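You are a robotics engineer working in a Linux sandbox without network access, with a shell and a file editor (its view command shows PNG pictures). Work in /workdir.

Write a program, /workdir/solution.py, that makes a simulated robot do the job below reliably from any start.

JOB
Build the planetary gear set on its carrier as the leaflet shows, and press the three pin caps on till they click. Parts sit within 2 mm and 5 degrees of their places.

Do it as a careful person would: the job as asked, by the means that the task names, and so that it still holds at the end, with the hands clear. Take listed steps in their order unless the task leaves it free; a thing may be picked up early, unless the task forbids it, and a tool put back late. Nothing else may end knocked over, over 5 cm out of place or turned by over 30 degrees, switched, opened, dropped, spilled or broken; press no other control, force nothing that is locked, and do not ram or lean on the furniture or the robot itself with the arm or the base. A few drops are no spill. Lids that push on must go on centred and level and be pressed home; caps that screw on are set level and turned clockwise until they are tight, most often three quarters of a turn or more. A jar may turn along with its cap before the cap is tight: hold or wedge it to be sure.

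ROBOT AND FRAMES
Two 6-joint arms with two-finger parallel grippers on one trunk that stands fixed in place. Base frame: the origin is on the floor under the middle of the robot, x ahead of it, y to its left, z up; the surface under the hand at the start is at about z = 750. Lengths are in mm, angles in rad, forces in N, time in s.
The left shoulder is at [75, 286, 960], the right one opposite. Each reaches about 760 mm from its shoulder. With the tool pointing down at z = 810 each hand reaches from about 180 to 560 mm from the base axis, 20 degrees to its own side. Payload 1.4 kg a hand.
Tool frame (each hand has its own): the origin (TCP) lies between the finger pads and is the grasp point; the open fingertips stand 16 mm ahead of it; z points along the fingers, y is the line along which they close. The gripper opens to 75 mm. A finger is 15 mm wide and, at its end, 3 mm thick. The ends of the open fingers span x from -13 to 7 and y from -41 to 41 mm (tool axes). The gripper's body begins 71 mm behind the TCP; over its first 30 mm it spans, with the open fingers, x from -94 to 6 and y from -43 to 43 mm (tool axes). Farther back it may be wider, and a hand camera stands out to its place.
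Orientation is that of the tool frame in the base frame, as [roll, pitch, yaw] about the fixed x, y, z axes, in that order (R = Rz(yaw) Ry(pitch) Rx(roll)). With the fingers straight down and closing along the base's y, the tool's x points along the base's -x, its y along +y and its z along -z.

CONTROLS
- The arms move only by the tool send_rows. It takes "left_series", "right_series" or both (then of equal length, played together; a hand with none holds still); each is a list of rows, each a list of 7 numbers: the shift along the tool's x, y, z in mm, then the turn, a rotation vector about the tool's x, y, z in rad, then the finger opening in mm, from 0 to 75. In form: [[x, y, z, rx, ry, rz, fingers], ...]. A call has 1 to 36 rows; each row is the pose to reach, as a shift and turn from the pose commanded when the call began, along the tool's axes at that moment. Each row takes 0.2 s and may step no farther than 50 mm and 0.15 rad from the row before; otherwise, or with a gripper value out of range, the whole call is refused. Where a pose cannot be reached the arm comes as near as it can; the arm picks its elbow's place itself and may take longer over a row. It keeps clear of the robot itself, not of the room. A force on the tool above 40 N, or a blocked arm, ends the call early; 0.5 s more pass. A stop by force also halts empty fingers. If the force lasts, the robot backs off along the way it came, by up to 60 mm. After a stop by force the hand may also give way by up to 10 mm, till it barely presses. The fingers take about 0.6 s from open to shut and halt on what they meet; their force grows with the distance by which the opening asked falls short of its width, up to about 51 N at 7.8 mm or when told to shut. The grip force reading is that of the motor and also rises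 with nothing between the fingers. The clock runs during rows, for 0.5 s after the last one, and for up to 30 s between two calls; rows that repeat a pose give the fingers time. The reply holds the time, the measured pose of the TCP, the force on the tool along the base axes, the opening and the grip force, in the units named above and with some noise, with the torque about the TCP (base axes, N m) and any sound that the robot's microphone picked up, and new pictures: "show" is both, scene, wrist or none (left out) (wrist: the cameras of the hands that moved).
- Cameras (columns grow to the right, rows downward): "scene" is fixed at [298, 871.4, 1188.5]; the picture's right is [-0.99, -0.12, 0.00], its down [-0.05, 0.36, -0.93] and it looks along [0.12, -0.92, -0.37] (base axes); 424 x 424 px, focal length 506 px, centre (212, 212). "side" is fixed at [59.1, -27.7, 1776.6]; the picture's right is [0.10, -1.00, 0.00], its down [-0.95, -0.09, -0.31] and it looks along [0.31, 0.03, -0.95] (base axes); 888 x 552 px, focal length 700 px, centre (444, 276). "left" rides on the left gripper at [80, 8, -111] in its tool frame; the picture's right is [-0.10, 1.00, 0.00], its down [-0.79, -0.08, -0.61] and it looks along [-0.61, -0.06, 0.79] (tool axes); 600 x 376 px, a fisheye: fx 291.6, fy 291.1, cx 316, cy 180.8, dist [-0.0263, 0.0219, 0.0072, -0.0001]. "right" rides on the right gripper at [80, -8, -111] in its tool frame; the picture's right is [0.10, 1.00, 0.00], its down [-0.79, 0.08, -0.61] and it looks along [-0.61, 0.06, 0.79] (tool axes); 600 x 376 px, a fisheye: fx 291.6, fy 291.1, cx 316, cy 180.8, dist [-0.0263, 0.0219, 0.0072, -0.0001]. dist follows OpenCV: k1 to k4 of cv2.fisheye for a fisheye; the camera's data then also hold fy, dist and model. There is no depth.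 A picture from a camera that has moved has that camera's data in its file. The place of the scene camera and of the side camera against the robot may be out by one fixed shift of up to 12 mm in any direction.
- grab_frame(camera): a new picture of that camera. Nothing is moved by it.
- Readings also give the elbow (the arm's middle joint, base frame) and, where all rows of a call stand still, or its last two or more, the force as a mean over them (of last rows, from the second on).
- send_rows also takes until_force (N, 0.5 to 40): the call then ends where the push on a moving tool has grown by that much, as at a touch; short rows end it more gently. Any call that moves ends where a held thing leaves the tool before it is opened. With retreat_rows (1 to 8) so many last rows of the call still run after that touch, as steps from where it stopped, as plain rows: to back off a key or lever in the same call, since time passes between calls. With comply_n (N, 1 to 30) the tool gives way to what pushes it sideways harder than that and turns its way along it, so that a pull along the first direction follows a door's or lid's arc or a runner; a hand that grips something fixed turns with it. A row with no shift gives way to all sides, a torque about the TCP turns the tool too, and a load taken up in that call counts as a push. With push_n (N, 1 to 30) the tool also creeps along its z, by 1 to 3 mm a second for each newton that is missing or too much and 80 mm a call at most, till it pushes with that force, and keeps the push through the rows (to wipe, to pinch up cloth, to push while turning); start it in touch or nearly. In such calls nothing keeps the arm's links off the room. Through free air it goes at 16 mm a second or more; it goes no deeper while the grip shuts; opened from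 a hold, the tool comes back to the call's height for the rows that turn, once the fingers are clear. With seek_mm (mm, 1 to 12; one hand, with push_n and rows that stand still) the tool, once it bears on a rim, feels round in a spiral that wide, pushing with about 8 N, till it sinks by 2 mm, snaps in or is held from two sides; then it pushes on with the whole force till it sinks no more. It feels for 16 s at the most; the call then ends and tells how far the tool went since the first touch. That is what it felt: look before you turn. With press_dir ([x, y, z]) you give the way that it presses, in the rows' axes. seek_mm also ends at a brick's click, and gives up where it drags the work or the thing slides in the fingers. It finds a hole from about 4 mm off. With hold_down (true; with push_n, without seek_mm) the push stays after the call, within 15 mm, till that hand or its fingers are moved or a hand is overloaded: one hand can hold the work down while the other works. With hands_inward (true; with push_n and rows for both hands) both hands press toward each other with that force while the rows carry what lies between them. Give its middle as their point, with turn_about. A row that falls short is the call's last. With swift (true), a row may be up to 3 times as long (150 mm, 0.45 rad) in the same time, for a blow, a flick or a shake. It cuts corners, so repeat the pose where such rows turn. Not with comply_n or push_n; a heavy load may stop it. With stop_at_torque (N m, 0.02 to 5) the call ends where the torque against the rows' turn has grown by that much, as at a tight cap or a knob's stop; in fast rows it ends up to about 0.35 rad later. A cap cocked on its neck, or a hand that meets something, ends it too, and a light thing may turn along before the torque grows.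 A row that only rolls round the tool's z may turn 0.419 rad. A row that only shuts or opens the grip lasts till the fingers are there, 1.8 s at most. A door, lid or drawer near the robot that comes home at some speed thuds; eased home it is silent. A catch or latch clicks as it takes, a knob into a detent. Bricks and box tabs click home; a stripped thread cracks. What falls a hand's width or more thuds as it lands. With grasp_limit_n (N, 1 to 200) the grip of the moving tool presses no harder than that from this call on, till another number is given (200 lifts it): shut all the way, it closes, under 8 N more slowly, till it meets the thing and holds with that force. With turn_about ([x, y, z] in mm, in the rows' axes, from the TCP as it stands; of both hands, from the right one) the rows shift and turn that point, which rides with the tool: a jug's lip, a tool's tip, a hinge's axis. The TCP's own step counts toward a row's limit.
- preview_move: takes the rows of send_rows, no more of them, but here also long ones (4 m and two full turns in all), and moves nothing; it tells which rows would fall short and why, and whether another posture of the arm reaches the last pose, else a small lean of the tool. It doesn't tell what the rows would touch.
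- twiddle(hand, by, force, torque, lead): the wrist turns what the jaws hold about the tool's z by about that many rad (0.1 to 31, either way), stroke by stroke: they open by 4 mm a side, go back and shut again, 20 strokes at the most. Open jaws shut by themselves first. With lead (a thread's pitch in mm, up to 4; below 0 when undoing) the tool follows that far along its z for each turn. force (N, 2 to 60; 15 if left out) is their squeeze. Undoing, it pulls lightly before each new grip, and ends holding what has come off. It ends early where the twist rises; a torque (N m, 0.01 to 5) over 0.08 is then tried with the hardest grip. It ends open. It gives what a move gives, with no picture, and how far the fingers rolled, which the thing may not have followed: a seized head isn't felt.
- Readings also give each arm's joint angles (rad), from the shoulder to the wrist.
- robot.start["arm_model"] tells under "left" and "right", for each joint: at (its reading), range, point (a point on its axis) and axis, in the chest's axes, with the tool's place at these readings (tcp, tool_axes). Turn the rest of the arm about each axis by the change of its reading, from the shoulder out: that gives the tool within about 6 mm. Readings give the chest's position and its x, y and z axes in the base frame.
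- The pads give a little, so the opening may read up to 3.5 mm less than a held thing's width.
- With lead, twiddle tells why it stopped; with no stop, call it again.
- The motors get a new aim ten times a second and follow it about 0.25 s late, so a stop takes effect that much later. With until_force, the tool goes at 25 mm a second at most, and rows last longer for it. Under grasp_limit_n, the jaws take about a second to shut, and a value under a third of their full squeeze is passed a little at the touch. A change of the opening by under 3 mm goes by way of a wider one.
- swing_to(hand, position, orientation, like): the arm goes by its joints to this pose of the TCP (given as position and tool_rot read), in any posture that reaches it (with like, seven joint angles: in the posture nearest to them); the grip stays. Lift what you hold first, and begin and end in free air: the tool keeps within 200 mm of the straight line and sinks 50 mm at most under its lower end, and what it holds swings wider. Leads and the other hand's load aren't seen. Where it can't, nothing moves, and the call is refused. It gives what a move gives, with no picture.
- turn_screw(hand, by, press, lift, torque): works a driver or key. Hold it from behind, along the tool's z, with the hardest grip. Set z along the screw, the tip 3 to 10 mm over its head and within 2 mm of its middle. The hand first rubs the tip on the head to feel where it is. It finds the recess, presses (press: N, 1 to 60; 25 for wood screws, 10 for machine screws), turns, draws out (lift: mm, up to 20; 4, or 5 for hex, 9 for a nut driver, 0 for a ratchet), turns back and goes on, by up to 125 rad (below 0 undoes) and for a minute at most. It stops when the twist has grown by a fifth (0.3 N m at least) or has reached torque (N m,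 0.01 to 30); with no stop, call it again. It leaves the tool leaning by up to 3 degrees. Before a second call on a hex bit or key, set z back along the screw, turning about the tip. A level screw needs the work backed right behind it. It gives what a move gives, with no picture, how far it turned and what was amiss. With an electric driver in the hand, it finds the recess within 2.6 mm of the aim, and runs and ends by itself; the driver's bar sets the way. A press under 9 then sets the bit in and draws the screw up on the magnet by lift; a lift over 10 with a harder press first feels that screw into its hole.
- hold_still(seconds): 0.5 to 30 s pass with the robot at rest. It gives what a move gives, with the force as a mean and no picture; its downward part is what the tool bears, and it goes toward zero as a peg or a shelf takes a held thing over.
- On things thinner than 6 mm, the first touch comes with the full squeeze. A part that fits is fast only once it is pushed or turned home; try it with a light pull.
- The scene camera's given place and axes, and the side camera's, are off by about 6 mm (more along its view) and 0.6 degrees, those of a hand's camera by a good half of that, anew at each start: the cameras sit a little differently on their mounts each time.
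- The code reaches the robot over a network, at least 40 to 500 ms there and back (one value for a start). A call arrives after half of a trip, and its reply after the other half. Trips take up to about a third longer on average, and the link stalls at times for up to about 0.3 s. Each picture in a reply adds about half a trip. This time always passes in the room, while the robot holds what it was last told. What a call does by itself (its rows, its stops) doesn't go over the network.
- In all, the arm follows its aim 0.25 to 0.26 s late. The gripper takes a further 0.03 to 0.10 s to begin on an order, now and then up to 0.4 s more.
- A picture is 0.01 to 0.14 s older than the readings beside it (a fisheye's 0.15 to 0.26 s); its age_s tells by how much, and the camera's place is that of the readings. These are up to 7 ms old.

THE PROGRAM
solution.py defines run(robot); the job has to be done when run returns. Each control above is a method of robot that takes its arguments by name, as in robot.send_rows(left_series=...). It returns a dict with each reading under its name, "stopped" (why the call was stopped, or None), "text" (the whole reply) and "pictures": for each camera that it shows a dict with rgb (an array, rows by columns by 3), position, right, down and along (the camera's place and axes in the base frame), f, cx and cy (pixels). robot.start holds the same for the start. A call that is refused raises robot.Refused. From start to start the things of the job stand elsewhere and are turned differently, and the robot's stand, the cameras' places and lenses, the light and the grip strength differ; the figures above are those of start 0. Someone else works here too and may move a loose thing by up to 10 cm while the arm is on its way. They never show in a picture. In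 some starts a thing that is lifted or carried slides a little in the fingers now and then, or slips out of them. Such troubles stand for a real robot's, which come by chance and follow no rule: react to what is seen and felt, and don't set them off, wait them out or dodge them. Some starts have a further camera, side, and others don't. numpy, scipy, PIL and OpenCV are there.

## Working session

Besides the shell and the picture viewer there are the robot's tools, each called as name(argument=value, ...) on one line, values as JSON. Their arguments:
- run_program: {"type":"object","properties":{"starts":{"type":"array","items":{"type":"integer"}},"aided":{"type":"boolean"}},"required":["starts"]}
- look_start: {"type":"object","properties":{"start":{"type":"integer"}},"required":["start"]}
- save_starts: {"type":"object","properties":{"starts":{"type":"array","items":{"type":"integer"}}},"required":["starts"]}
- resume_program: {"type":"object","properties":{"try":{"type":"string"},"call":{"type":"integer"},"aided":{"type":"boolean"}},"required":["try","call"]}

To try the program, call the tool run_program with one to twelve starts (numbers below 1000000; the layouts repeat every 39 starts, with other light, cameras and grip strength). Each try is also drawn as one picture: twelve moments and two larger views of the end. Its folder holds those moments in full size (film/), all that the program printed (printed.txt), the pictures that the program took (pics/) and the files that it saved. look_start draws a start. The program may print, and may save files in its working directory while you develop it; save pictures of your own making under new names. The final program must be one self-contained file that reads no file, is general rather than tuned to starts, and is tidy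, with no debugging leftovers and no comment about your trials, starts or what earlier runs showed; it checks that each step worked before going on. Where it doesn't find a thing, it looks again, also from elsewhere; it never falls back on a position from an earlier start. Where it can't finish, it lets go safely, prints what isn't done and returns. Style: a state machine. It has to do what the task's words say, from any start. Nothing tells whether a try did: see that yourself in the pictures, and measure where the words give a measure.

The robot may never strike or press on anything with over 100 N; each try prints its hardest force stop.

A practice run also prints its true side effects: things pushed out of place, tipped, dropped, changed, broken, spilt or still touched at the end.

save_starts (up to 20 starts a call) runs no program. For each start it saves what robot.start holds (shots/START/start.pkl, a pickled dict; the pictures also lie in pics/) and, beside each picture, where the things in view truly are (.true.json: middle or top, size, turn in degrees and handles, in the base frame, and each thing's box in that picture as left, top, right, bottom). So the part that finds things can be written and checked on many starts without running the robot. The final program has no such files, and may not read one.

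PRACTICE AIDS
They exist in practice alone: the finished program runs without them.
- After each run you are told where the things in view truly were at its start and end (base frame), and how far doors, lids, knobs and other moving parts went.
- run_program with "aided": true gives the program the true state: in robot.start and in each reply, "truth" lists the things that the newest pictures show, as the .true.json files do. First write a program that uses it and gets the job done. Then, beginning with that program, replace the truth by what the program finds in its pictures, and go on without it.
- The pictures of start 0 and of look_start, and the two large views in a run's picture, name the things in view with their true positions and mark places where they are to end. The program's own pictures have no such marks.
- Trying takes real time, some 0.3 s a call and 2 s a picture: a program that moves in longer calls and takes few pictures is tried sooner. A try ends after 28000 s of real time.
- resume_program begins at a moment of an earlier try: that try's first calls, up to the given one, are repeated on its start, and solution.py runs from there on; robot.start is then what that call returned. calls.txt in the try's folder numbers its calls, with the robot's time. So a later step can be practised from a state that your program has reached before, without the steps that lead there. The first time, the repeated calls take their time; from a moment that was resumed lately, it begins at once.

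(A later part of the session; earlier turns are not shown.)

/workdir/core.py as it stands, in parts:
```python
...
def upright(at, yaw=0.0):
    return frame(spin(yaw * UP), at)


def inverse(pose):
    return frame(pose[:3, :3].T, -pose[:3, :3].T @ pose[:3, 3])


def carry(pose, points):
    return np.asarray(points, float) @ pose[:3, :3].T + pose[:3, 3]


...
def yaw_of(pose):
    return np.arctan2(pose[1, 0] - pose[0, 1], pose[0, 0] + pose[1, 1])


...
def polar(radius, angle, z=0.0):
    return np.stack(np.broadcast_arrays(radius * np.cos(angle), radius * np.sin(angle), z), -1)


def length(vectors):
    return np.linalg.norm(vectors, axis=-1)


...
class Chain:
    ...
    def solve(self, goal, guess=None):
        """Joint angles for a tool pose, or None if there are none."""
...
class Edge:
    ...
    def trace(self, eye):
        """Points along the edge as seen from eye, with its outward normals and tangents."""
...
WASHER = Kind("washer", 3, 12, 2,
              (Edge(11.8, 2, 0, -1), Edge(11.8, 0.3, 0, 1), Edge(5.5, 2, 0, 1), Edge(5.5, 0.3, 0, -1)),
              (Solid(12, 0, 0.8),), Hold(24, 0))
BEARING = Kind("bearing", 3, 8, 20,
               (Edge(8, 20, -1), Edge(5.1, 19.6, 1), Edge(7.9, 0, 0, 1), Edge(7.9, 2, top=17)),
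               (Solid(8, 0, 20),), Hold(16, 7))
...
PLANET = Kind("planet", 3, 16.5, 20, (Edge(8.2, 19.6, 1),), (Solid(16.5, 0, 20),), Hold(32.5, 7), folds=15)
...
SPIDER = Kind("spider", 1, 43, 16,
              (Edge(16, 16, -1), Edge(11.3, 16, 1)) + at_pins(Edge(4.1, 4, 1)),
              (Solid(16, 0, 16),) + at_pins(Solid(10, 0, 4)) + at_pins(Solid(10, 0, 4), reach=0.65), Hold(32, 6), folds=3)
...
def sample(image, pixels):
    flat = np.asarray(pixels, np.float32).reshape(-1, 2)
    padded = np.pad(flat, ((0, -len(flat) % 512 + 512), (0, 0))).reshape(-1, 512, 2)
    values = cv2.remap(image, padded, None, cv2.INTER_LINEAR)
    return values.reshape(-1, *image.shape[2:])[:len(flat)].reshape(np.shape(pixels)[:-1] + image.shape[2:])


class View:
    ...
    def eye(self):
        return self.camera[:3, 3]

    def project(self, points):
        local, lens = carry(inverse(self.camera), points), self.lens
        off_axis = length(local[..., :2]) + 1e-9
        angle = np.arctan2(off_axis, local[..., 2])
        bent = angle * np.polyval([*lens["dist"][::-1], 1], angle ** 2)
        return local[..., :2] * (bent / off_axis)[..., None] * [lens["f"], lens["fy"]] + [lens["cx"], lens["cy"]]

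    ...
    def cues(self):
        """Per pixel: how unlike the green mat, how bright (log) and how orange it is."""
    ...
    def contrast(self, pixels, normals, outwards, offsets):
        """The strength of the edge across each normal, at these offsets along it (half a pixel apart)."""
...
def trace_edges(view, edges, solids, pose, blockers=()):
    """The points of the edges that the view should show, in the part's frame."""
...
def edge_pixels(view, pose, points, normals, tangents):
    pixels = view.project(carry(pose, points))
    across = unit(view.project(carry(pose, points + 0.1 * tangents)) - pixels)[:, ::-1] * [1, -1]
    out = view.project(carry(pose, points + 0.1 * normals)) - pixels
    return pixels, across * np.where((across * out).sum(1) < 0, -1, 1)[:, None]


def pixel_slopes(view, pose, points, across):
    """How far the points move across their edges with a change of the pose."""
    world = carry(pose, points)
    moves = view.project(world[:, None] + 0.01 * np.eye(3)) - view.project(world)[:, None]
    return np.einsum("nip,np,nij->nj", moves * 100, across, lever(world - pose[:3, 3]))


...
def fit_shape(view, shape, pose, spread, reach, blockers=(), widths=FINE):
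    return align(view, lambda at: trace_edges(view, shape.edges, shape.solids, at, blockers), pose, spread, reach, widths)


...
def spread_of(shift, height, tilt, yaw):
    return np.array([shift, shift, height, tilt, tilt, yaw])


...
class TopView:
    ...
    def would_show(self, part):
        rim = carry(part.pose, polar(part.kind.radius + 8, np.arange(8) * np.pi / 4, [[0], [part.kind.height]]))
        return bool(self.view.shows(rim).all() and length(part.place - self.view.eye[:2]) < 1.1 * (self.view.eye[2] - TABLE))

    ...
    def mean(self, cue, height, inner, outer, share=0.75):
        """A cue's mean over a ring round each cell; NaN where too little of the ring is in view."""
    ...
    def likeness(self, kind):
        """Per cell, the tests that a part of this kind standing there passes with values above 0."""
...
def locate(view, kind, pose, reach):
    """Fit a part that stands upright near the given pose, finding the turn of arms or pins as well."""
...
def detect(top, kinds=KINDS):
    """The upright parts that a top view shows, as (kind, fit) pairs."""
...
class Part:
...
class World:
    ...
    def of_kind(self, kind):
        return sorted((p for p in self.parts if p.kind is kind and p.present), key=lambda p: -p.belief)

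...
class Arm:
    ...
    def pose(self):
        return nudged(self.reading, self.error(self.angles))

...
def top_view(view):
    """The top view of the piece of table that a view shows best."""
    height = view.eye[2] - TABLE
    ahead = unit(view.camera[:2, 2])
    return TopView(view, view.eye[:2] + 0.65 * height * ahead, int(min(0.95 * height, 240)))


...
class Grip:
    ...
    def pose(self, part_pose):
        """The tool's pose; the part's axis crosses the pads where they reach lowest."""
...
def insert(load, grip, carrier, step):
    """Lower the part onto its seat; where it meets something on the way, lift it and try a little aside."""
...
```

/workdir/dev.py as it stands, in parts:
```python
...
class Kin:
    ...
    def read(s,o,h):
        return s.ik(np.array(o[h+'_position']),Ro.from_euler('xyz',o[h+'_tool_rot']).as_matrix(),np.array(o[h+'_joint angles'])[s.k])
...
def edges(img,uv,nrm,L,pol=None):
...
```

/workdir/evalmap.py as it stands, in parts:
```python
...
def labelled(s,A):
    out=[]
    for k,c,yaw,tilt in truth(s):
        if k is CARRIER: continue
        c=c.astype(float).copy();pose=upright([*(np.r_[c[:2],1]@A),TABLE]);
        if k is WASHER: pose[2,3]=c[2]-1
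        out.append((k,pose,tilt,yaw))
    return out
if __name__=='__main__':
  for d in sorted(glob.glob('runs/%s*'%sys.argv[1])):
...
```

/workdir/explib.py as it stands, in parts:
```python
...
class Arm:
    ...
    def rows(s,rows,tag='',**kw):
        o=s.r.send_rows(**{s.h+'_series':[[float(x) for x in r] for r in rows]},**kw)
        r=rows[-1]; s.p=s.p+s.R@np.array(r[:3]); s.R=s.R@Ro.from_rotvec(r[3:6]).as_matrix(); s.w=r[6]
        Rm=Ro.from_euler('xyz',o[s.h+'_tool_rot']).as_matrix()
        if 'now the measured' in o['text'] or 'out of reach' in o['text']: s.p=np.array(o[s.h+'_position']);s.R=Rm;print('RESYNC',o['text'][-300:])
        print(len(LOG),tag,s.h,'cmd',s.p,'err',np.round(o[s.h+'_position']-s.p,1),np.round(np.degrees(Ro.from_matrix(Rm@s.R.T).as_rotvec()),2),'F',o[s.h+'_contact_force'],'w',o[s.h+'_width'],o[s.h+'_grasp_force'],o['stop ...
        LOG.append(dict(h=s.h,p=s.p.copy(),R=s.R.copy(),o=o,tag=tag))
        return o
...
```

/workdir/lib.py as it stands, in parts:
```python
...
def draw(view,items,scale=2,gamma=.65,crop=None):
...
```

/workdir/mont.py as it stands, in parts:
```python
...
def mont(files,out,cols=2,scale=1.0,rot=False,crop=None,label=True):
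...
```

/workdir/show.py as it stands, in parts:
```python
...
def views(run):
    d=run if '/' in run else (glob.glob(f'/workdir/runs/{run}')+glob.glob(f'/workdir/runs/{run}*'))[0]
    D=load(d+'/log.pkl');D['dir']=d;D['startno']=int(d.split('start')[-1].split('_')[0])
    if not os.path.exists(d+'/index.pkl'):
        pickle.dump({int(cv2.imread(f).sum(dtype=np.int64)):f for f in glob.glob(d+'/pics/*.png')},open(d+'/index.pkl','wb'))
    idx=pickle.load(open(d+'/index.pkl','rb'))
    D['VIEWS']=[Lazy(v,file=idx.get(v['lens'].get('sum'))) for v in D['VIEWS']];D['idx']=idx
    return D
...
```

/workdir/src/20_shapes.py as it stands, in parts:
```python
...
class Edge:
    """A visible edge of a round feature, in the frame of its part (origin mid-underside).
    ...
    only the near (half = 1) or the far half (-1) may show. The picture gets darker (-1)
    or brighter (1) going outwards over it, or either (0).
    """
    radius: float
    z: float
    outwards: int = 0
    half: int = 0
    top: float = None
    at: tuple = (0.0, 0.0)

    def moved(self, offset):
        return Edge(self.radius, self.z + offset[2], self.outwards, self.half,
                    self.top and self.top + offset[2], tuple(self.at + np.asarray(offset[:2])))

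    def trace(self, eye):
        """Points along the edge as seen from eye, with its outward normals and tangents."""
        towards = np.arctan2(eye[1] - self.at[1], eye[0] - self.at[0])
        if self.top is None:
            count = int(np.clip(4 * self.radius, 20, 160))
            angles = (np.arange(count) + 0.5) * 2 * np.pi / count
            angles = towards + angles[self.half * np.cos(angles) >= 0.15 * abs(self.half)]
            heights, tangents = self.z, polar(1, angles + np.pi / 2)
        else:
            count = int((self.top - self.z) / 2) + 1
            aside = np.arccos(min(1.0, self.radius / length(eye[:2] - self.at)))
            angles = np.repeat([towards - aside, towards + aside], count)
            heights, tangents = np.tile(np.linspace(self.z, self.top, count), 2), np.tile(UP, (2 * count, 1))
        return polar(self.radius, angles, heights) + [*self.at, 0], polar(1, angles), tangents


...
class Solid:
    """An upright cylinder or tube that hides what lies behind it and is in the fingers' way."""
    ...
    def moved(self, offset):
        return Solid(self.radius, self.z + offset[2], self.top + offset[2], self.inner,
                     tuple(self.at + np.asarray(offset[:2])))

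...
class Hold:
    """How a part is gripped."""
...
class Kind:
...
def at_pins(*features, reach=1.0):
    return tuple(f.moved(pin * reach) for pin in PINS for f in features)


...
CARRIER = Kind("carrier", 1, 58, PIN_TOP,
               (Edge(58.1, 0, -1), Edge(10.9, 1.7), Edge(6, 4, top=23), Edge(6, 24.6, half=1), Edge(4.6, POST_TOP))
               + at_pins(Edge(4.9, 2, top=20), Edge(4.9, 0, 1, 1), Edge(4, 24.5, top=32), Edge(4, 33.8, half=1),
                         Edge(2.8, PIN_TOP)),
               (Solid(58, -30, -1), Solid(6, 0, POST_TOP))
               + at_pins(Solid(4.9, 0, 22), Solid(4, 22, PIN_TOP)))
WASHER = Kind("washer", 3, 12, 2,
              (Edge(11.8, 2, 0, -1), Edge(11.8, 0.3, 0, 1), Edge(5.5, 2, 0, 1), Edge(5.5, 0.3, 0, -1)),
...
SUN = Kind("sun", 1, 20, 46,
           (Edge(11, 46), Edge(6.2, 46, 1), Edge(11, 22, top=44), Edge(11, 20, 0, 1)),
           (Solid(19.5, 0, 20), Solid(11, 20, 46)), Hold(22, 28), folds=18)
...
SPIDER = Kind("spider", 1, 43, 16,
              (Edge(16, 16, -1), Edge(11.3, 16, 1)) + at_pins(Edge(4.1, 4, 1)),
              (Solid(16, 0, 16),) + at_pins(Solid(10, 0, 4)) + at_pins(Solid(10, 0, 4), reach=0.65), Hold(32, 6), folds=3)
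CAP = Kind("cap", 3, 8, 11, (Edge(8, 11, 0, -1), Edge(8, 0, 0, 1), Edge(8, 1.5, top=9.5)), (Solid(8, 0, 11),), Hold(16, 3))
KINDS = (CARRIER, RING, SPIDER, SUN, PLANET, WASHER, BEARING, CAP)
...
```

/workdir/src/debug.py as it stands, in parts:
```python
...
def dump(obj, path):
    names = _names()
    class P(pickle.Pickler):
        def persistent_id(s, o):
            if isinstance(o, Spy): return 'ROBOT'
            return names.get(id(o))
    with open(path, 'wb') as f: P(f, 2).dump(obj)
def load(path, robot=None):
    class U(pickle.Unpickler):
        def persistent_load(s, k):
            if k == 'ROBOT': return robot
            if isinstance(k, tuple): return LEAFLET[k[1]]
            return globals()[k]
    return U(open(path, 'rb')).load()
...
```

View /workdir/v/a.png

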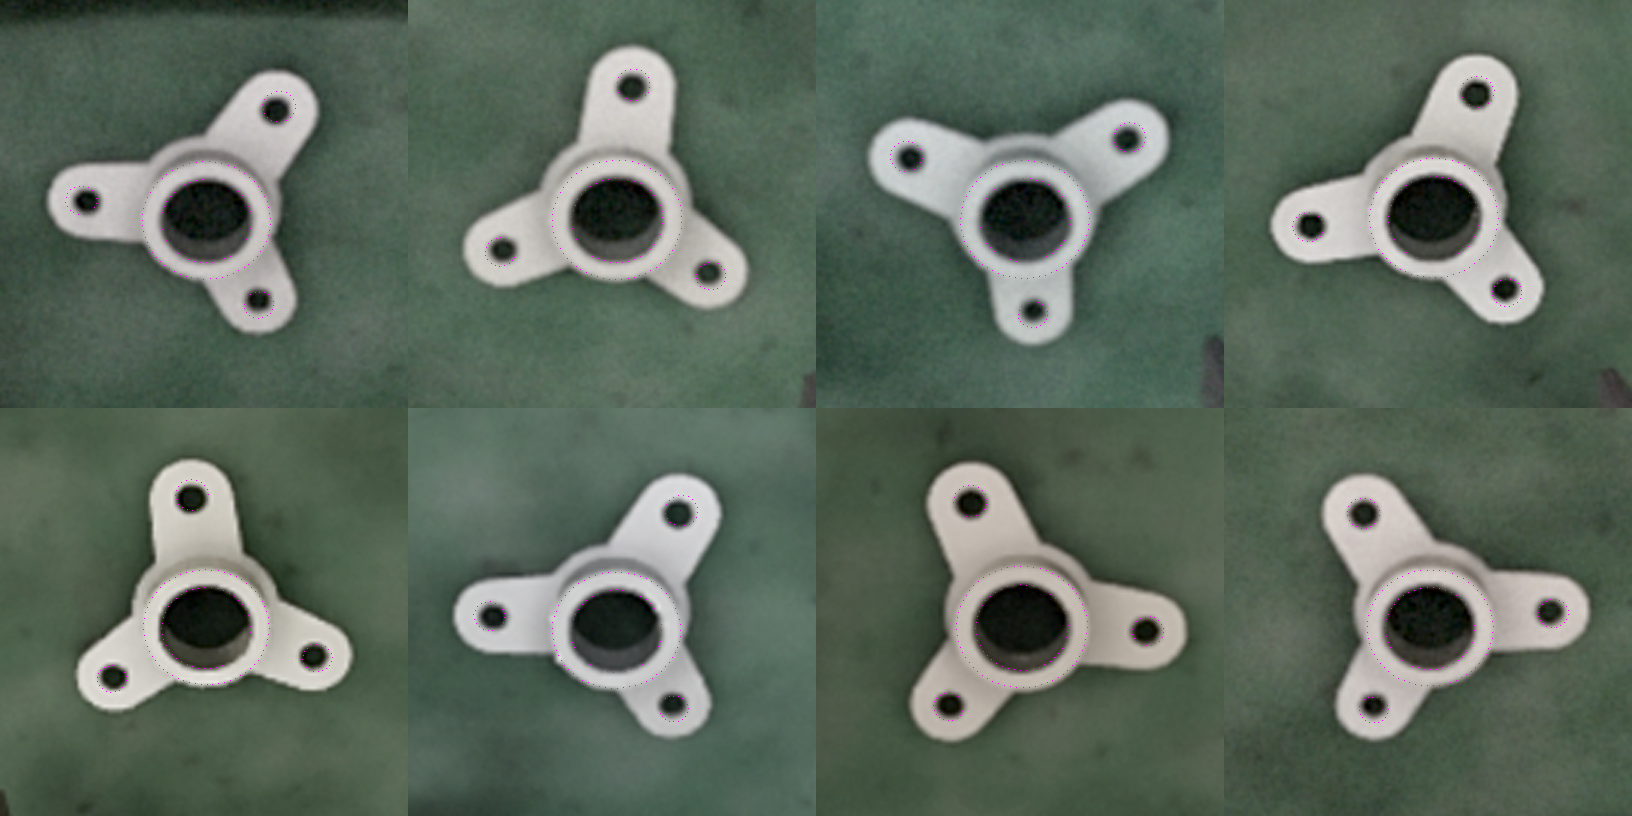

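```bash
cd /workdir && cat > /tmp/rad.py <<'E'
import sys;sys.path.insert(0,'/workdir')
from evalmap import *
def radial(vw,pose,e,g,R=2.5):
    p,n,t=e.trace(carry(inverse(pose),vw.eye));ds=np.arange(-R,R+.01,.1)
    prof=(sample(vw.rgb,vw.project(carry(pose,p[:,None]+ds[:,None]*n[:,None])))/255)**g
    m=prof.mean((0,2));d=np.abs(np.gradient(m));w=np.maximum(d-.5*d.max(),0)
    return e.radius+(w*ds).sum()/w.sum(),0.1*d.sum()/d.max()
for d in sorted(glob.glob('runs/016*')):
    D=views(d);L=labelled(D['startno'],pickle.load(open(d+'/A.pkl','rb')));out=[]
    for kind,es in ((SPIDER,(2,1)),(BEARING,(0,1)),(PLANET,(0,)),(WASHER,(0,2))):
        res=[]
        for v in [v for v in D['VIEWS'] if v['tag']=='inspect '+kind.name]:
            vw=v['view'];pose=min([l[1] for l in L if l[0] is kind],key=lambda p:length(vw.project(p[:3,3])-[316,90]))
            f=locate(vw,kind,pose,14 if kind is SPIDER else 5);f=fit_shape(vw,kind,upright([*(vw.eye+(f.pose[:3,3]-vw.eye)*(vw.eye[2]-750)/(vw.eye[2]-f.pose[2,3]))[:2],750],yaw_of(f.pose)),spread_of(3,.1,.001,.02),2)
            res.append([[radial(vw,f.pose,replace(kind.edges[i],half=0),g,1.8)[0] for g in (1,2.2)] for i in es]);blur=radial(vw,f.pose,kind.edges[es[0]],2.2)[1]
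        out.append(np.median(res,0).ravel())
    print(D['startno'],'blur %.1f'%blur,*out)
E
python3 - < /tmp/rad.py
```

```text
2 blur 2.0 [ 3.83  4.4  12.21 12.65] [7.98 7.57 4.92 5.41] [8.28 8.85] [12.03 11.8   5.23  5.58]
40 blur 2.1 [ 3.77  4.34 12.17 12.57] [8.06 7.63 5.08 5.58] [8.06 8.57] [12.03 11.64  5.27  5.68]
42 blur 2.0 [ 3.63  4.33 11.97 12.41] [8.16 7.71 5.01 5.58] [8.35 8.72] [11.9  11.73  5.37  5.6 ]
48 blur 1.5 [ 4.    4.5  12.36 12.7 ] [7.88 7.59 5.12 5.58] [8.24 8.59] [11.96 11.78  5.4   5.59]
51 blur 3.6 [ 4.15  4.57 12.45 12.75] [8.   7.68 5.05 5.41] [8.31 8.7 ] [12.16 12.12  5.03  5.11]
54 blur 1.9 [ 3.96  4.5  12.25 12.62] [8.11 7.76 4.97 5.51] [8.38 8.91] [12.12 11.72  5.24  5.6 ]
56 blur 2.0 [ 3.88  4.44 12.33 12.66] [8.13 7.74 4.96 5.42] [8.21 8.45] [12.07 11.76  5.14  5.48]
60 blur 2.3 [ 3.78  4.38 12.22 12.62] [8.1  7.67 4.91 5.47] [8.09 8.7 ] [11.94 11.63  5.19  5.55]
69 blur 2.1 [ 3.68  4.34 12.06 12.42] [8.05 7.67 4.84 5.37] [8.04 8.62] [12.15 11.8   5.08  5.48]
9 blur 2.7 [ 3.61  4.34 11.98 12.44] [8.22 7.75 4.58 5.26] [7.78 8.44] [12.18 11.8   4.91  5.37]
```

```bash
cd /workdir && python3 - <<'E'
p='src/20_shapes.py';s=open(p).read()
s=s.replace('''    at: tuple = (0.0, 0.0)

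    def moved(self, offset):
        return Edge(self.radius, self.z + offset[2], self.outwards, self.half,
                    self.top and self.top + offset[2], tuple(self.at + np.asarray(offset[:2])))
''','''    at: tuple = (0.0, 0.0)
    arm_end: bool = False   # only the half away from the part's axis exists

    def moved(self, offset):
        return replace(self, z=self.z + offset[2], top=self.top and self.top + offset[2],
                       at=tuple(self.at + np.asarray(offset[:2])))
''')
s=s.replace('''            heights, tangents = self.z,''','''            if self.arm_end:
                angles = angles[polar(1, angles)[:, :2] @ self.at > 0]
            heights, tangents = self.z,''')
s=s.replace('''        return Solid(self.radius, self.z + offset[2], self.top + offset[2], self.inner,
                     tuple(self.at + np.asarray(offset[:2])))''','''        return replace(self, z=self.z + offset[2], top=self.top + offset[2], at=tuple(self.at + np.asarray(offset[:2])))''')
s=s.replace("(Edge(16, 16, -1), Edge(11.3, 16, 1)) + at_pins(Edge(4.1, 4, 1)),","(Edge(16.5, 16, -1), Edge(12.2, 16, 1)) + at_pins(Edge(4.0, 4, 1), Edge(10, 4, -1, arm_end=True)),")
s=s.replace("(Solid(16, 0, 16),) + at_pins(Solid(10, 0, 4)) + at_pins(Solid(10, 0, 4), reach=0.65), Hold(32, 6)","(Solid(16.5, 0, 16),) + at_pins(Solid(10, 0, 4)) + at_pins(Solid(10, 0, 4), reach=0.65), Hold(33, 6)")
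open(p,'w').write(s)
E
cat > refine.py <<'E'
import sys;sys.path.insert(0,'/workdir')
from evalmap import *
def refine(kind,data,groups=None,rounds=4,zs=.05):
    """data: (view,pose); fits radius and z of each edge group"""
    edges=list(kind.edges);keys=[(e.radius,e.z,e.half,e.top) for e in edges];G=sorted(set(keys),key=keys.index)
    for it in range(rounds):
        k=replace(kind,edges=tuple(edges));n=2*len(G);N=np.eye(n)*np.tile([1/4,1/4],len(G));b=np.zeros(n);sup=np.zeros((len(G),2));S=[]
        for vw,pose in data:
            f=fit_shape(vw,k,pose,spread_of(6,zs,.002,.05),4);S.append(f.support);rows=[];rhs=[];W=[]
            for e,key in zip(edges,keys):
                p,nr,t,o,_=trace_edges(vw,[e],k.solids,f.pose)
                if not len(p): continue
                px,ac=edge_pixels(vw,f.pose,p,nr,t);off=np.arange(-5,6)/2;st=vw.contrast(px,ac,o,off)
                pk=1+np.argmax((st*np.exp(-.5*(off/2)**2))[:,1:-1],1);i=np.arange(len(p));a,m,c=(st[i,pk+j] for j in (-1,0,1))
                miss=off[pk]+np.clip((c-a)/(4*(2*m-a-c)+1e-6),-.5,.5);ok=(m>=np.maximum(a,c))&(m>.2)
                sl=pixel_slopes(vw,f.pose,p,ac);g=G.index(key);J=np.zeros((len(p),n+3));J[:,2*g]=(sl[:,:3]*(nr@f.pose[:3,:3].T)).sum(1);J[:,2*g+1]=sl[:,2]*(e.top is None);J[:,n:]=sl[:,[0,1,5]]
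                rows.append(J);rhs.append(miss);W.append(ok*np.minimum(1,m/.6)/(1+miss**2));sup[g]+=[(ok&(abs(miss)<.8)).sum(),len(p)]
            J=np.vstack(rows);r=np.concatenate(rhs);w=np.concatenate(W);H=J.T*w@J;h=J.T*w@r;Hi=np.linalg.inv(H[n:,n:]+np.eye(3)*.01)
            N+=H[:n,:n]-H[:n,n:]@Hi@H[n:,:n];b+=h[:n]-H[:n,n:]@Hi@h[n:]
        N[1,1]+=1e6;x=np.linalg.solve(N,b)
        edges=[replace(e,radius=e.radius+x[2*G.index(q)],z=e.z+x[2*G.index(q)+1]) for e,q in zip(edges,keys)]
    print(kind.name,len(data),'support',np.percentile(S,[0,10,50]))
    for g,q in enumerate(G): e=edges[keys.index(q)];print('   ',q,'-> r %.2f z %.2f  sup %.2f'%(e.radius,e.z,sup[g,0]/max(1,sup[g,1])))
def inspect_data(kind):
    data=[]
    for d in sorted(glob.glob('runs/016*')):
        D=views(d);L=labelled(D['startno'],pickle.load(open(d+'/A.pkl','rb')))
        for v in [v for v in D['VIEWS'] if v['tag']=='inspect '+kind.name]:
            vw=v['view'];pose=min([l[1] for l in L if l[0] is kind],key=lambda p:length(vw.project(p[:3,3])-[316,90]))
            if pose[2,3]>751: continue
            f=locate(vw,kind,pose,14 if kind is SPIDER else 5)
            data.append((vw,upright([*(vw.eye+(f.pose[:3,3]-vw.eye)*(vw.eye[2]-750)/(vw.eye[2]-f.pose[2,3]))[:2],750],yaw_of(f.pose))))
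    return data
if __name__=='__main__':
    for kind in KINDS[1:]: refine(kind,inspect_data(kind))
E
python3 refine.py; python3 - <<'E'
import sys;sys.path.insert(0,'/workdir')
from refine import *
ims=[]
for kind in (SUN,CAP,PLANET,BEARING):
  for vw,pose in inspect_data(kind)[::1 if kind is SUN else 3][:8]:
    f=locate(vw,kind,pose,3);u=vw.project(f.pose[:3,3]+[0,0,kind.height/2]).astype(int);h=42 if kind is SUN else 28;x0=max(0,u[0]-h);y0=max(0,u[1]-h)
    ims.append(cv2.resize(draw(vw,[(kind,f.pose)],6,gamma=.5,crop=(x0,y0,x0+2*h,y0+2*h)),(210,210),interpolation=cv2.INTER_AREA))
mont(ims,'v/a.png',cols=8)
E
```

```text
ring 10 support [0.29 0.56 0.65]
    (56.9, 19, 0, None) -> r 56.95 z 19.00  sup 0.82
    (57, 0, 1, None) -> r 56.81 z 9.16  sup 0.24
spider 10 support [0.69 0.69 0.81]
    (16.5, 16, 0, None) -> r 16.88 z 16.00  sup 0.75
    (12.2, 16, 0, None) -> r 12.23 z 15.91  sup 0.87
    (4.0, np.float64(4.0), 0, None) -> r 3.85 z 3.88  sup 0.83
    (10, np.float64(4.0), 0, None) -> r 10.89 z 3.71  sup 0.92
sun 10 support [0.5  0.56 0.6 ]
    (11, 46, 0, None) -> r 10.92 z 46.00  sup 0.72
    (6.2, 46, 0, None) -> r 6.33 z 46.13  sup 0.85
    (11, 22, 0, 44) -> r 10.90 z 22.00  sup 0.53
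    (11, 20, 1, None) -> r 10.84 z 19.78  sup 0.53
planet 30 support [0.   0.34 0.72]
    (8.2, 19.6, 0, None) -> r 8.15 z 19.60  sup 0.75
washer 27 support [0.   0.65 0.88]
    (11.8, 2, -1, None) -> r 12.08 z 2.00  sup 0.88
    (11.8, 0.3, 1, None) -> r 12.03 z 2.57  sup 0.83
    (5.5, 2, 1, None) -> r 5.06 z 1.76  sup 0.83
    (5.5, 0.3, -1, None) -> r 5.13 z 2.39  sup 0.86
bearing 30 support [0.   0.56 0.65]
    (8, 20, 0, None) -> r 8.05 z 20.00  sup 0.84
    (5.1, 19.6, 0, None) -> r 4.96 z 19.84  sup 0.78
    (7.9, 0, 1, None) -> r 7.51 z 1.04  sup 0.62
    (7.9, 2, 0, 17) -> r 7.65 z 2.00  sup 0.43
cap 30 support [0.61 0.63 0.74]
    (8, 11, -1, None) -> r 8.23 z 11.00  sup 0.74
    (8, 0, 1, None) -> r 7.76 z 1.75  sup 0.91
    (8, 1.5, 0, 9.5) -> r 7.96 z 1.50  sup 0.71
```

View /workdir/v/a.png

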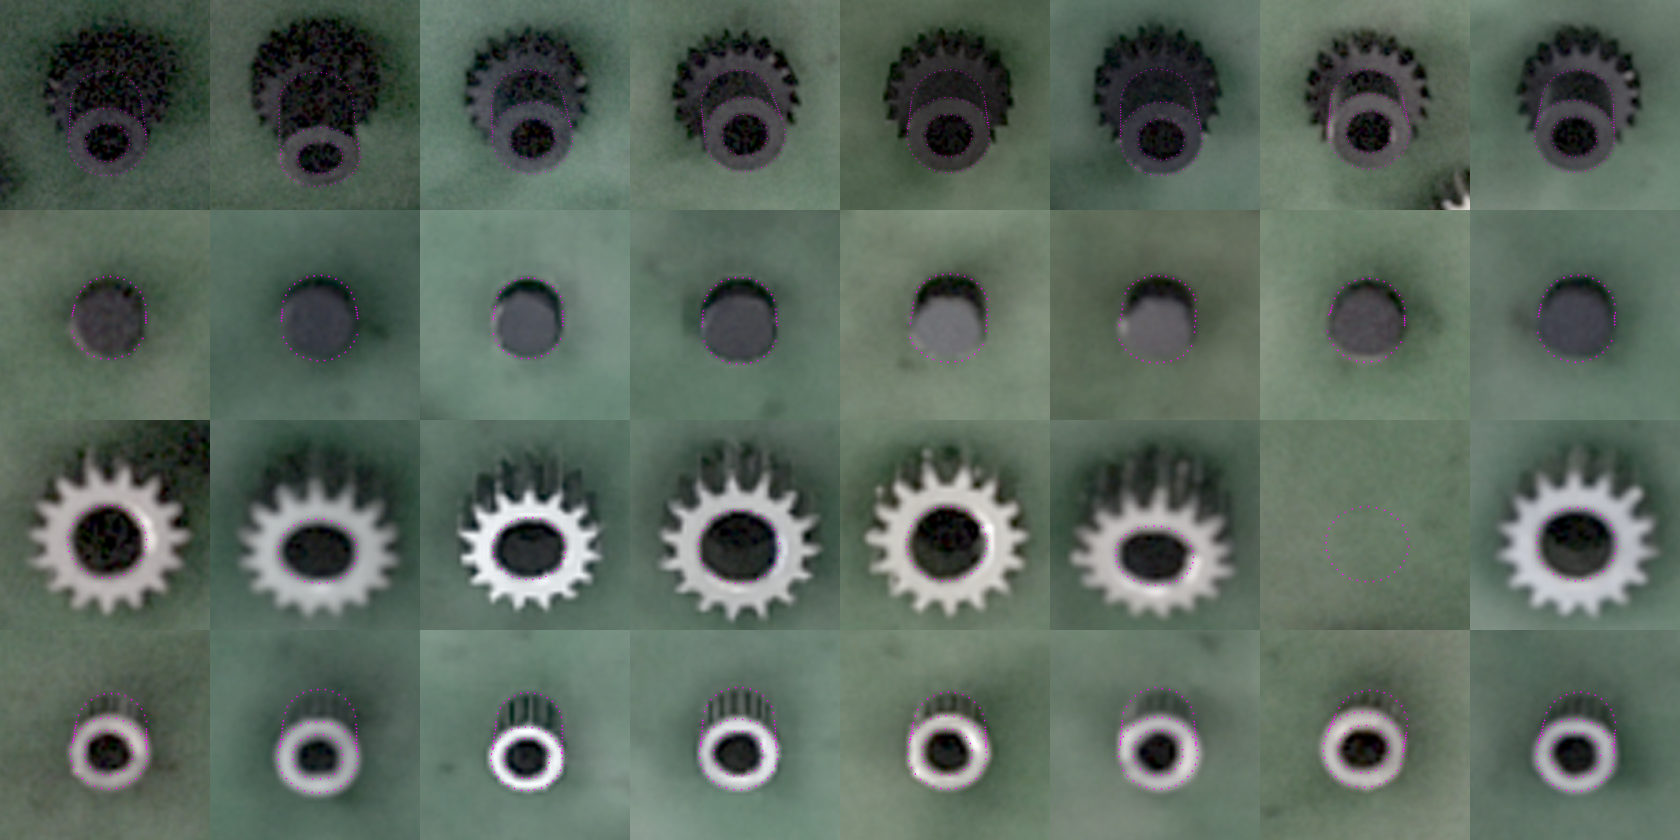

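```bash
cd /workdir && python3 - <<'E'
p='src/20_shapes.py';s=open(p).read()
old=s[s.index('WASHER = Kind('):s.index('KINDS = ')]
new='''WASHER = Kind("washer", 3, 12, 2, (Edge(12, 2), Edge(5.1, 2)), (Solid(12, 0, 0.8),), Hold(24, 0))
BEARING = Kind("bearing", 3, 8, 20, (Edge(8, 20, -1), Edge(5, 19.8, 1), Edge(7.6, 1, 0, 1), Edge(7.7, 2, top=17)),
               (Solid(8, 0, 20),), Hold(16, 7))
SUN = Kind("sun", 1, 20, 46, (Edge(10.9, 46), Edge(6.3, 46, 1), Edge(10.9, 22, top=44), Edge(10.9, 20, 0, 1)),
           (Solid(19.5, 0, 20), Solid(11, 20, 46)), Hold(22, 28), folds=18)
PLANET = Kind("planet", 3, 16.5, 20, (Edge(8.15, 19.6, 1),), (Solid(16.5, 0, 20),), Hold(32.5, 7), folds=15)
RING = Kind("ring", 1, 57, 19, (Edge(57, 19, -1),), (Solid(57, 0, 19, 46),), Hold(10, 5, 52), folds=48)
SPIDER = Kind("spider", 1, 44, 16,
              (Edge(16.9, 16, -1), Edge(12.2, 16, 1)) + at_pins(Edge(3.9, 4, 1), Edge(10.9, 4, -1, arm_end=True)),
              (Solid(17, 0, 16),) + at_pins(Solid(11, 0, 4)) + at_pins(Solid(11, 0, 4), reach=0.65), Hold(34, 6), folds=3)
CAP = Kind("cap", 3, 8, 11, (Edge(8.1, 11, 0, -1), Edge(7.9, 1.2, 0, 1), Edge(8, 1.5, top=9.5)), (Solid(8, 0, 11),), Hold(16, 3))
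'''
s=s.replace(old,new);open(p,'w').write(s)
E
cat > evaldet.py <<'E'
import sys;sys.path.insert(0,'/workdir')
from evalmap import *
import multiprocessing as mp, collections
def one(d):
    cv2.setNumThreads(1)
    D=views(d);L=labelled(D['startno'],pickle.load(open(d+'/A.pkl','rb')));car=D['world'].of_kind(CARRIER)[0];R=[];t0=time.time()
    for i,v in enumerate(D['VIEWS']):
        if v['tag']=='calib': continue
        vw=v['view'];top=top_view(vw);F=[(k,f) for k,f in detect(top,KINDS[1:]) if length(f.pose[:2,3]-car.place)>80];used=set()
        for k,pose,tilt,yaw in L:
            m=[j for j,(q,f) in enumerate(F) if q is k and length(f.pose[:2,3]-pose[:2,3])<(16 if k in (SPIDER,WASHER) else 8)];used|=set(m)
            if not m and top.would_show(Part(k,pose)) and np.abs(pose[:2,3]-top.cells.mean((0,1))).max()<len(top.cells)/2-k.radius-10:
                t=np.minimum(np.nan_to_num(top.likeness(k),nan=-1),1.5);sc=np.where(length(top.cells-pose[:2,3])<(12 if k is SPIDER else 5),t.min(0)+.2*t.mean(0),-9);c=np.unravel_index(sc.argmax(),sc.shape)
                p0=upright([*top.cells[c],750]);f=locate(vw,k,p0,np.ceil(1+1500/length(p0[:3,3]-vw.eye)))
                R.append(('miss',k.name,d,i,f.pose,t[:,c[0],c[1]],f.support,pose[2,3]))
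            elif m: R.append(('hit',k.name,d,i,F[m[0]][1].pose,None,F[m[0]][1].support,0))
        for j,(k,f) in enumerate(F):
            if j not in used:
                t=np.minimum(np.nan_to_num(top.likeness(k),nan=-1),1.5);sc=np.where(length(top.cells-f.pose[:2,3])<6,t.min(0)+.2*t.mean(0),-9);c=np.unravel_index(sc.argmax(),sc.shape)
                R.append(('false',k.name,d,i,f.pose,t[:,c[0],c[1]],f.support,0))
    return R
def show(R,what,name,n=24,half=26):
    ims=[];rs=[r for r in R if r[0]==what and r[1] in name];rs=rs[::max(1,len(rs)//n)][:n];C={}
    for r in rs:
        vw=C.setdefault(r[2],views(r[2]))['VIEWS'][r[3]]['view'];k=[k for k in KINDS if k.name==r[1]][0]
        u=vw.project(r[4][:3,3]+[0,0,k.height/2]).astype(int);h=half+int(k.radius);x0=max(0,u[0]-h);y0=max(0,u[1]-h)
        im=cv2.resize(draw(vw,[(k,r[4])],3,gamma=.6,crop=(x0,y0,x0+2*h,y0+2*h)),(200,200))
        cv2.putText(im,'%s %s %.2f'%(r[2][-2:],r[1][:3],r[6]),(2,12),0,.45,(0,255,255));cv2.putText(im,' '.join('%.1f'%x for x in r[5]),(2,195),0,.4,(0,255,255));ims.append(im)
    mont(ims,'v/a.png',cols=8)
if __name__=='__main__':
    with mp.Pool(2) as p: R=sum(p.map(one,sorted(glob.glob('runs/016*'))),[])
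    pickle.dump(R,open('/tmp/R.pkl','wb'))
    for k in KINDS[1:]:
        c=collections.Counter(r[0] for r in R if r[1]==k.name);M=[r for r in R if r[1]==k.name and r[0]=='miss']
        print(k.name,dict(c),'failing tests',np.sum([r[5]<=0 for r in M],0),'only support',sum(r[5].min()>0 for r in M),'hit support',np.percentile([r[6] for r in R if r[1]==k.name and r[0]=='hit'],[5,50]))
E
time python3 evaldet.py; python3 -c "
from evaldet import *
show(pickle.load(open('/tmp/R.pkl','rb')),'false',('cap','planet','bearing','sun','spider','washer','ring'),40)"
```

```text
ring {'hit': 36, 'false': 16, 'miss': 3} failing tests [1 0 0 0] only support 2 hit support [0.82 0.91]
spider {'hit': 60, 'false': 5} failing tests 0.0 only support 0 hit support [0.61 0.79]
sun {'hit': 73, 'false': 14, 'miss': 7} failing tests [0 1 3 0 0] only support 3 hit support [0.5  0.65]
planet {'false': 74, 'hit': 263, 'miss': 33} failing tests [11 14  1 15] only support 16 hit support [0.5  0.78]
washer {'hit': 270, 'miss': 69, 'false': 7} failing tests [62 22] only support 5 hit support [0.58 0.86]
bearing {'hit': 260, 'false': 42, 'miss': 32} failing tests [20 20  0 28] only support 4 hit support [0.52 0.7 ]
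cap {'false': 336, 'hit': 278, 'miss': 54} failing tests [18 21  1  0  0] only support 32 hit support [0.53 0.74]
real	5m39.585s
user	9m17.377s
sys	0m1.730s
```

View /workdir/v/a.png

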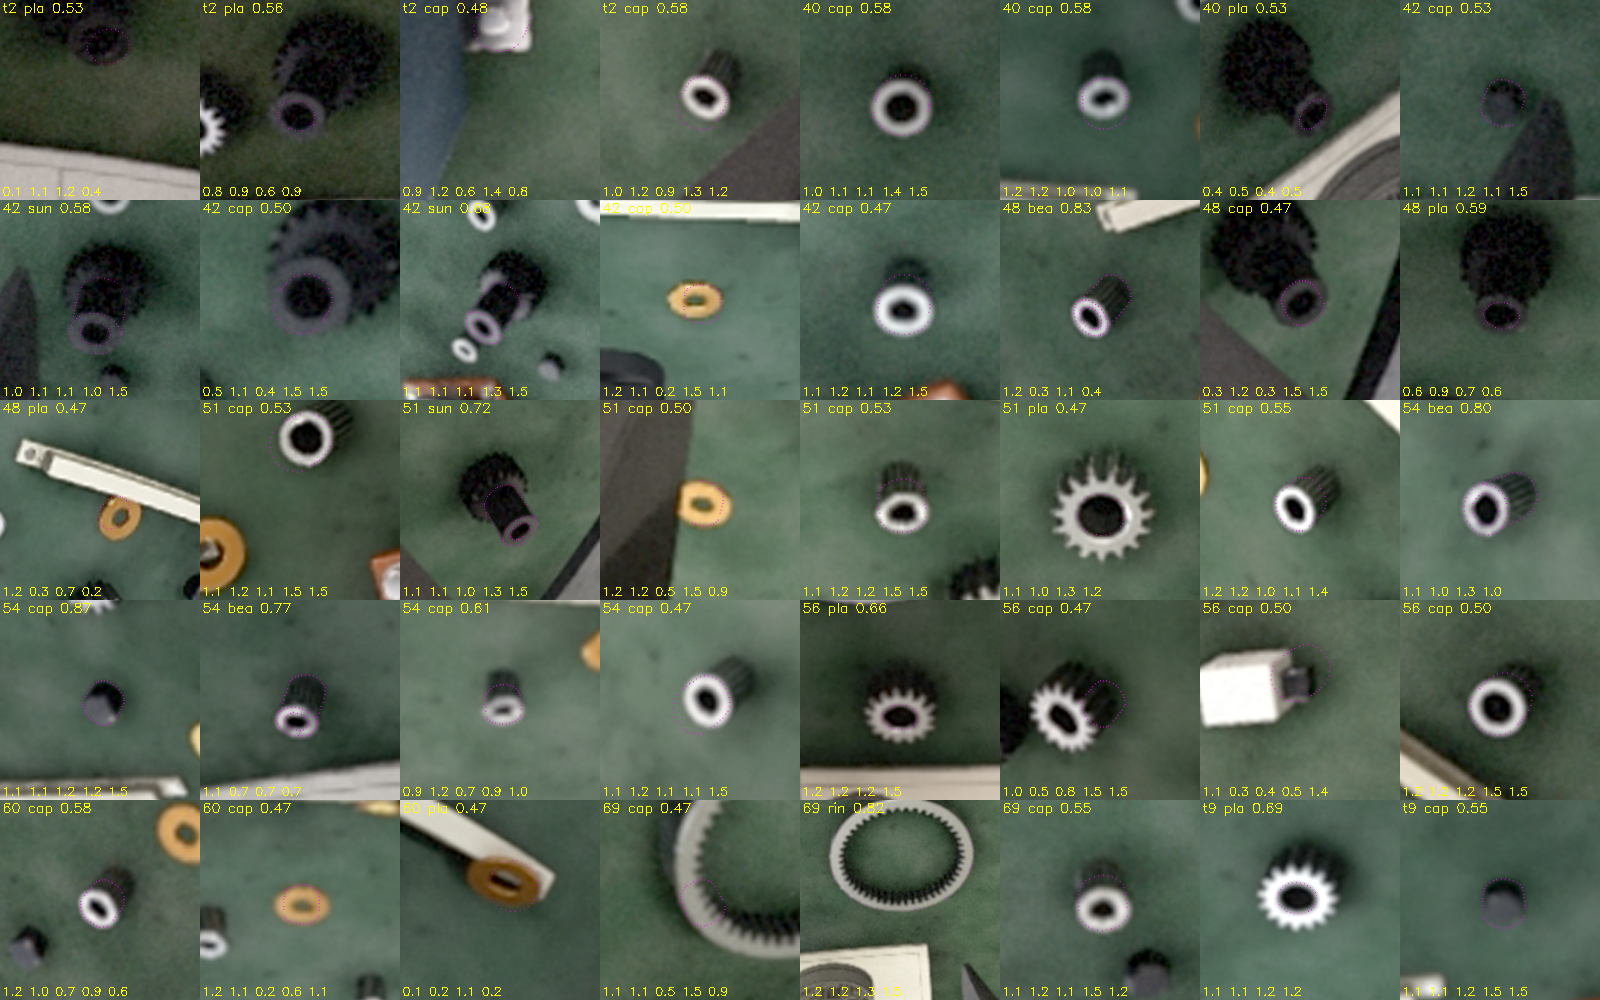

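```bash
cd /workdir && cat > /tmp/st.py <<'E'
import sys;sys.path.insert(0,'/workdir')
from evaldet import *
R=pickle.load(open('/tmp/R.pkl','rb'));C={};F=collections.defaultdict(list);last=None
def ring(c,vw,pose,z,a,b):
    r=np.arange(a,b+.1,1.)[:,None];p=polar(r,np.arange(24)*np.pi/12,z);x=sample(c,vw.project(carry(pose,p)));w=(r+.3)*np.ones(24)
    return (x*w[...,None]).sum((0,1))/(x[...,3]*w).sum(),x[...,1].max()
for r in R:
    if r[0]=='miss': continue
    if last!=r[2:4]: vw=C.setdefault(r[2],None) or C.__setitem__(r[2],views(r[2])) or C[r[2]];vw=vw['VIEWS'][r[3]]['view'];c=vw.cues();last=r[2:4]
    z,a,b={'cap':(11,0,6),'planet':(20,9,12),'bearing':(20,5.5,7.5),'sun':(20,0,17),'spider':(16,13,16),'ring':(19,51,56),'washer':(2,6.5,10.5)}[r[1]]
    m,_=ring(c,vw,r[4],z,a,b);mx=ring(c,vw,r[4],z,0,b+5)[1]
    F[r[1],r[0]].append([m[1],m[2],mx])
for k in sorted(F): print(k,len(F[k]),'light',np.nanpercentile(F[k],[0,3,50,97,100],0)[:,0],'orange',np.nanpercentile(F[k],[0,3,50,97,100],0)[:,1],'max',np.nanpercentile(F[k],[0,3,20,50,97,100],0)[:,2])
show(R,'miss',('washer','planet','bearing','cap','sun'),40)
E
python3 - < /tmp/st.py 2>/dev/null
```

```text
('bearing', 'false') 42 light [-0.36 -0.02  0.93  1.29  1.3 ] orange [0.   0.   0.   0.06 0.09] max [0.17 0.91 1.05 1.26 1.54 1.64]
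('bearing', 'hit') 260 light [0.51 0.62 0.97 1.3  1.49] orange [0.   0.   0.   0.09 0.12] max [0.75 0.89 1.07 1.19 1.5  1.64]
('cap', 'false') 336 light [-1.64 -1.21  0.3   0.88  1.64] orange [0.   0.   0.01 0.94 1.  ] max [-0.54 -0.03  0.68  1.13  1.56  1.71]
('cap', 'hit') 278 light [-1.05 -0.81 -0.37  0.47  0.96] orange [0.   0.   0.   0.   0.03] max [-0.55 -0.26 -0.04  0.11  0.78  1.03]
('planet', 'false') 74 light [-0.75 -0.61  0.77  1.56  1.76] orange [0.  0.  0.  0.5 0.9] max [-0.27 -0.16  0.2   1.38  1.73  1.92]
('planet', 'hit') 263 light [0.68 0.81 1.14 1.57 1.65] orange [0.   0.   0.   0.11 0.18] max [0.89 1.05 1.21 1.34 1.71 1.77]
('ring', 'false') 16 light [0.68 0.75 1.   1.24 1.27] orange [0.   0.   0.   0.04 0.04] max [1.05 1.09 1.15 1.32 1.56 1.58]
('ring', 'hit') 36 light [0.71 0.76 0.95 1.33 1.36] orange [0.   0.   0.   0.04 0.06] max [0.9  1.04 1.1  1.25 1.58 1.64]
('spider', 'false') 5 light [1.06 1.06 1.13 1.15 1.16] orange [0.   0.01 0.07 0.1  0.1 ] max [1.18 1.18 1.22 1.25 1.28 1.28]
('spider', 'hit') 60 light [0.77 0.88 1.11 1.33 1.4 ] orange [0.   0.   0.01 0.12 0.15] max [1.03 1.05 1.18 1.25 1.47 1.54]
('sun', 'false') 14 light [-1.57 -1.56 -1.26 -0.35  0.07] orange [0.   0.   0.   0.02 0.02] max [-0.26 -0.25 -0.17 -0.06  0.97  1.32]
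('sun', 'hit') 73 light [-1.64 -1.6  -1.3  -0.92 -0.73] orange [0.   0.   0.   0.02 0.03] max [-0.5  -0.4  -0.16 -0.02  0.25  0.52]
('washer', 'false') 7 light [0.49 0.51 0.88 1.04 1.05] orange [1. 1. 1. 1. 1.] max [0.71 0.71 0.76 0.98 1.1  1.11]
('washer', 'hit') 270 light [0.02 0.32 0.72 1.11 1.31] orange [0.86 0.97 1.   1.   1.  ] max [0.24 0.48 0.71 0.9  1.51 1.72]
```

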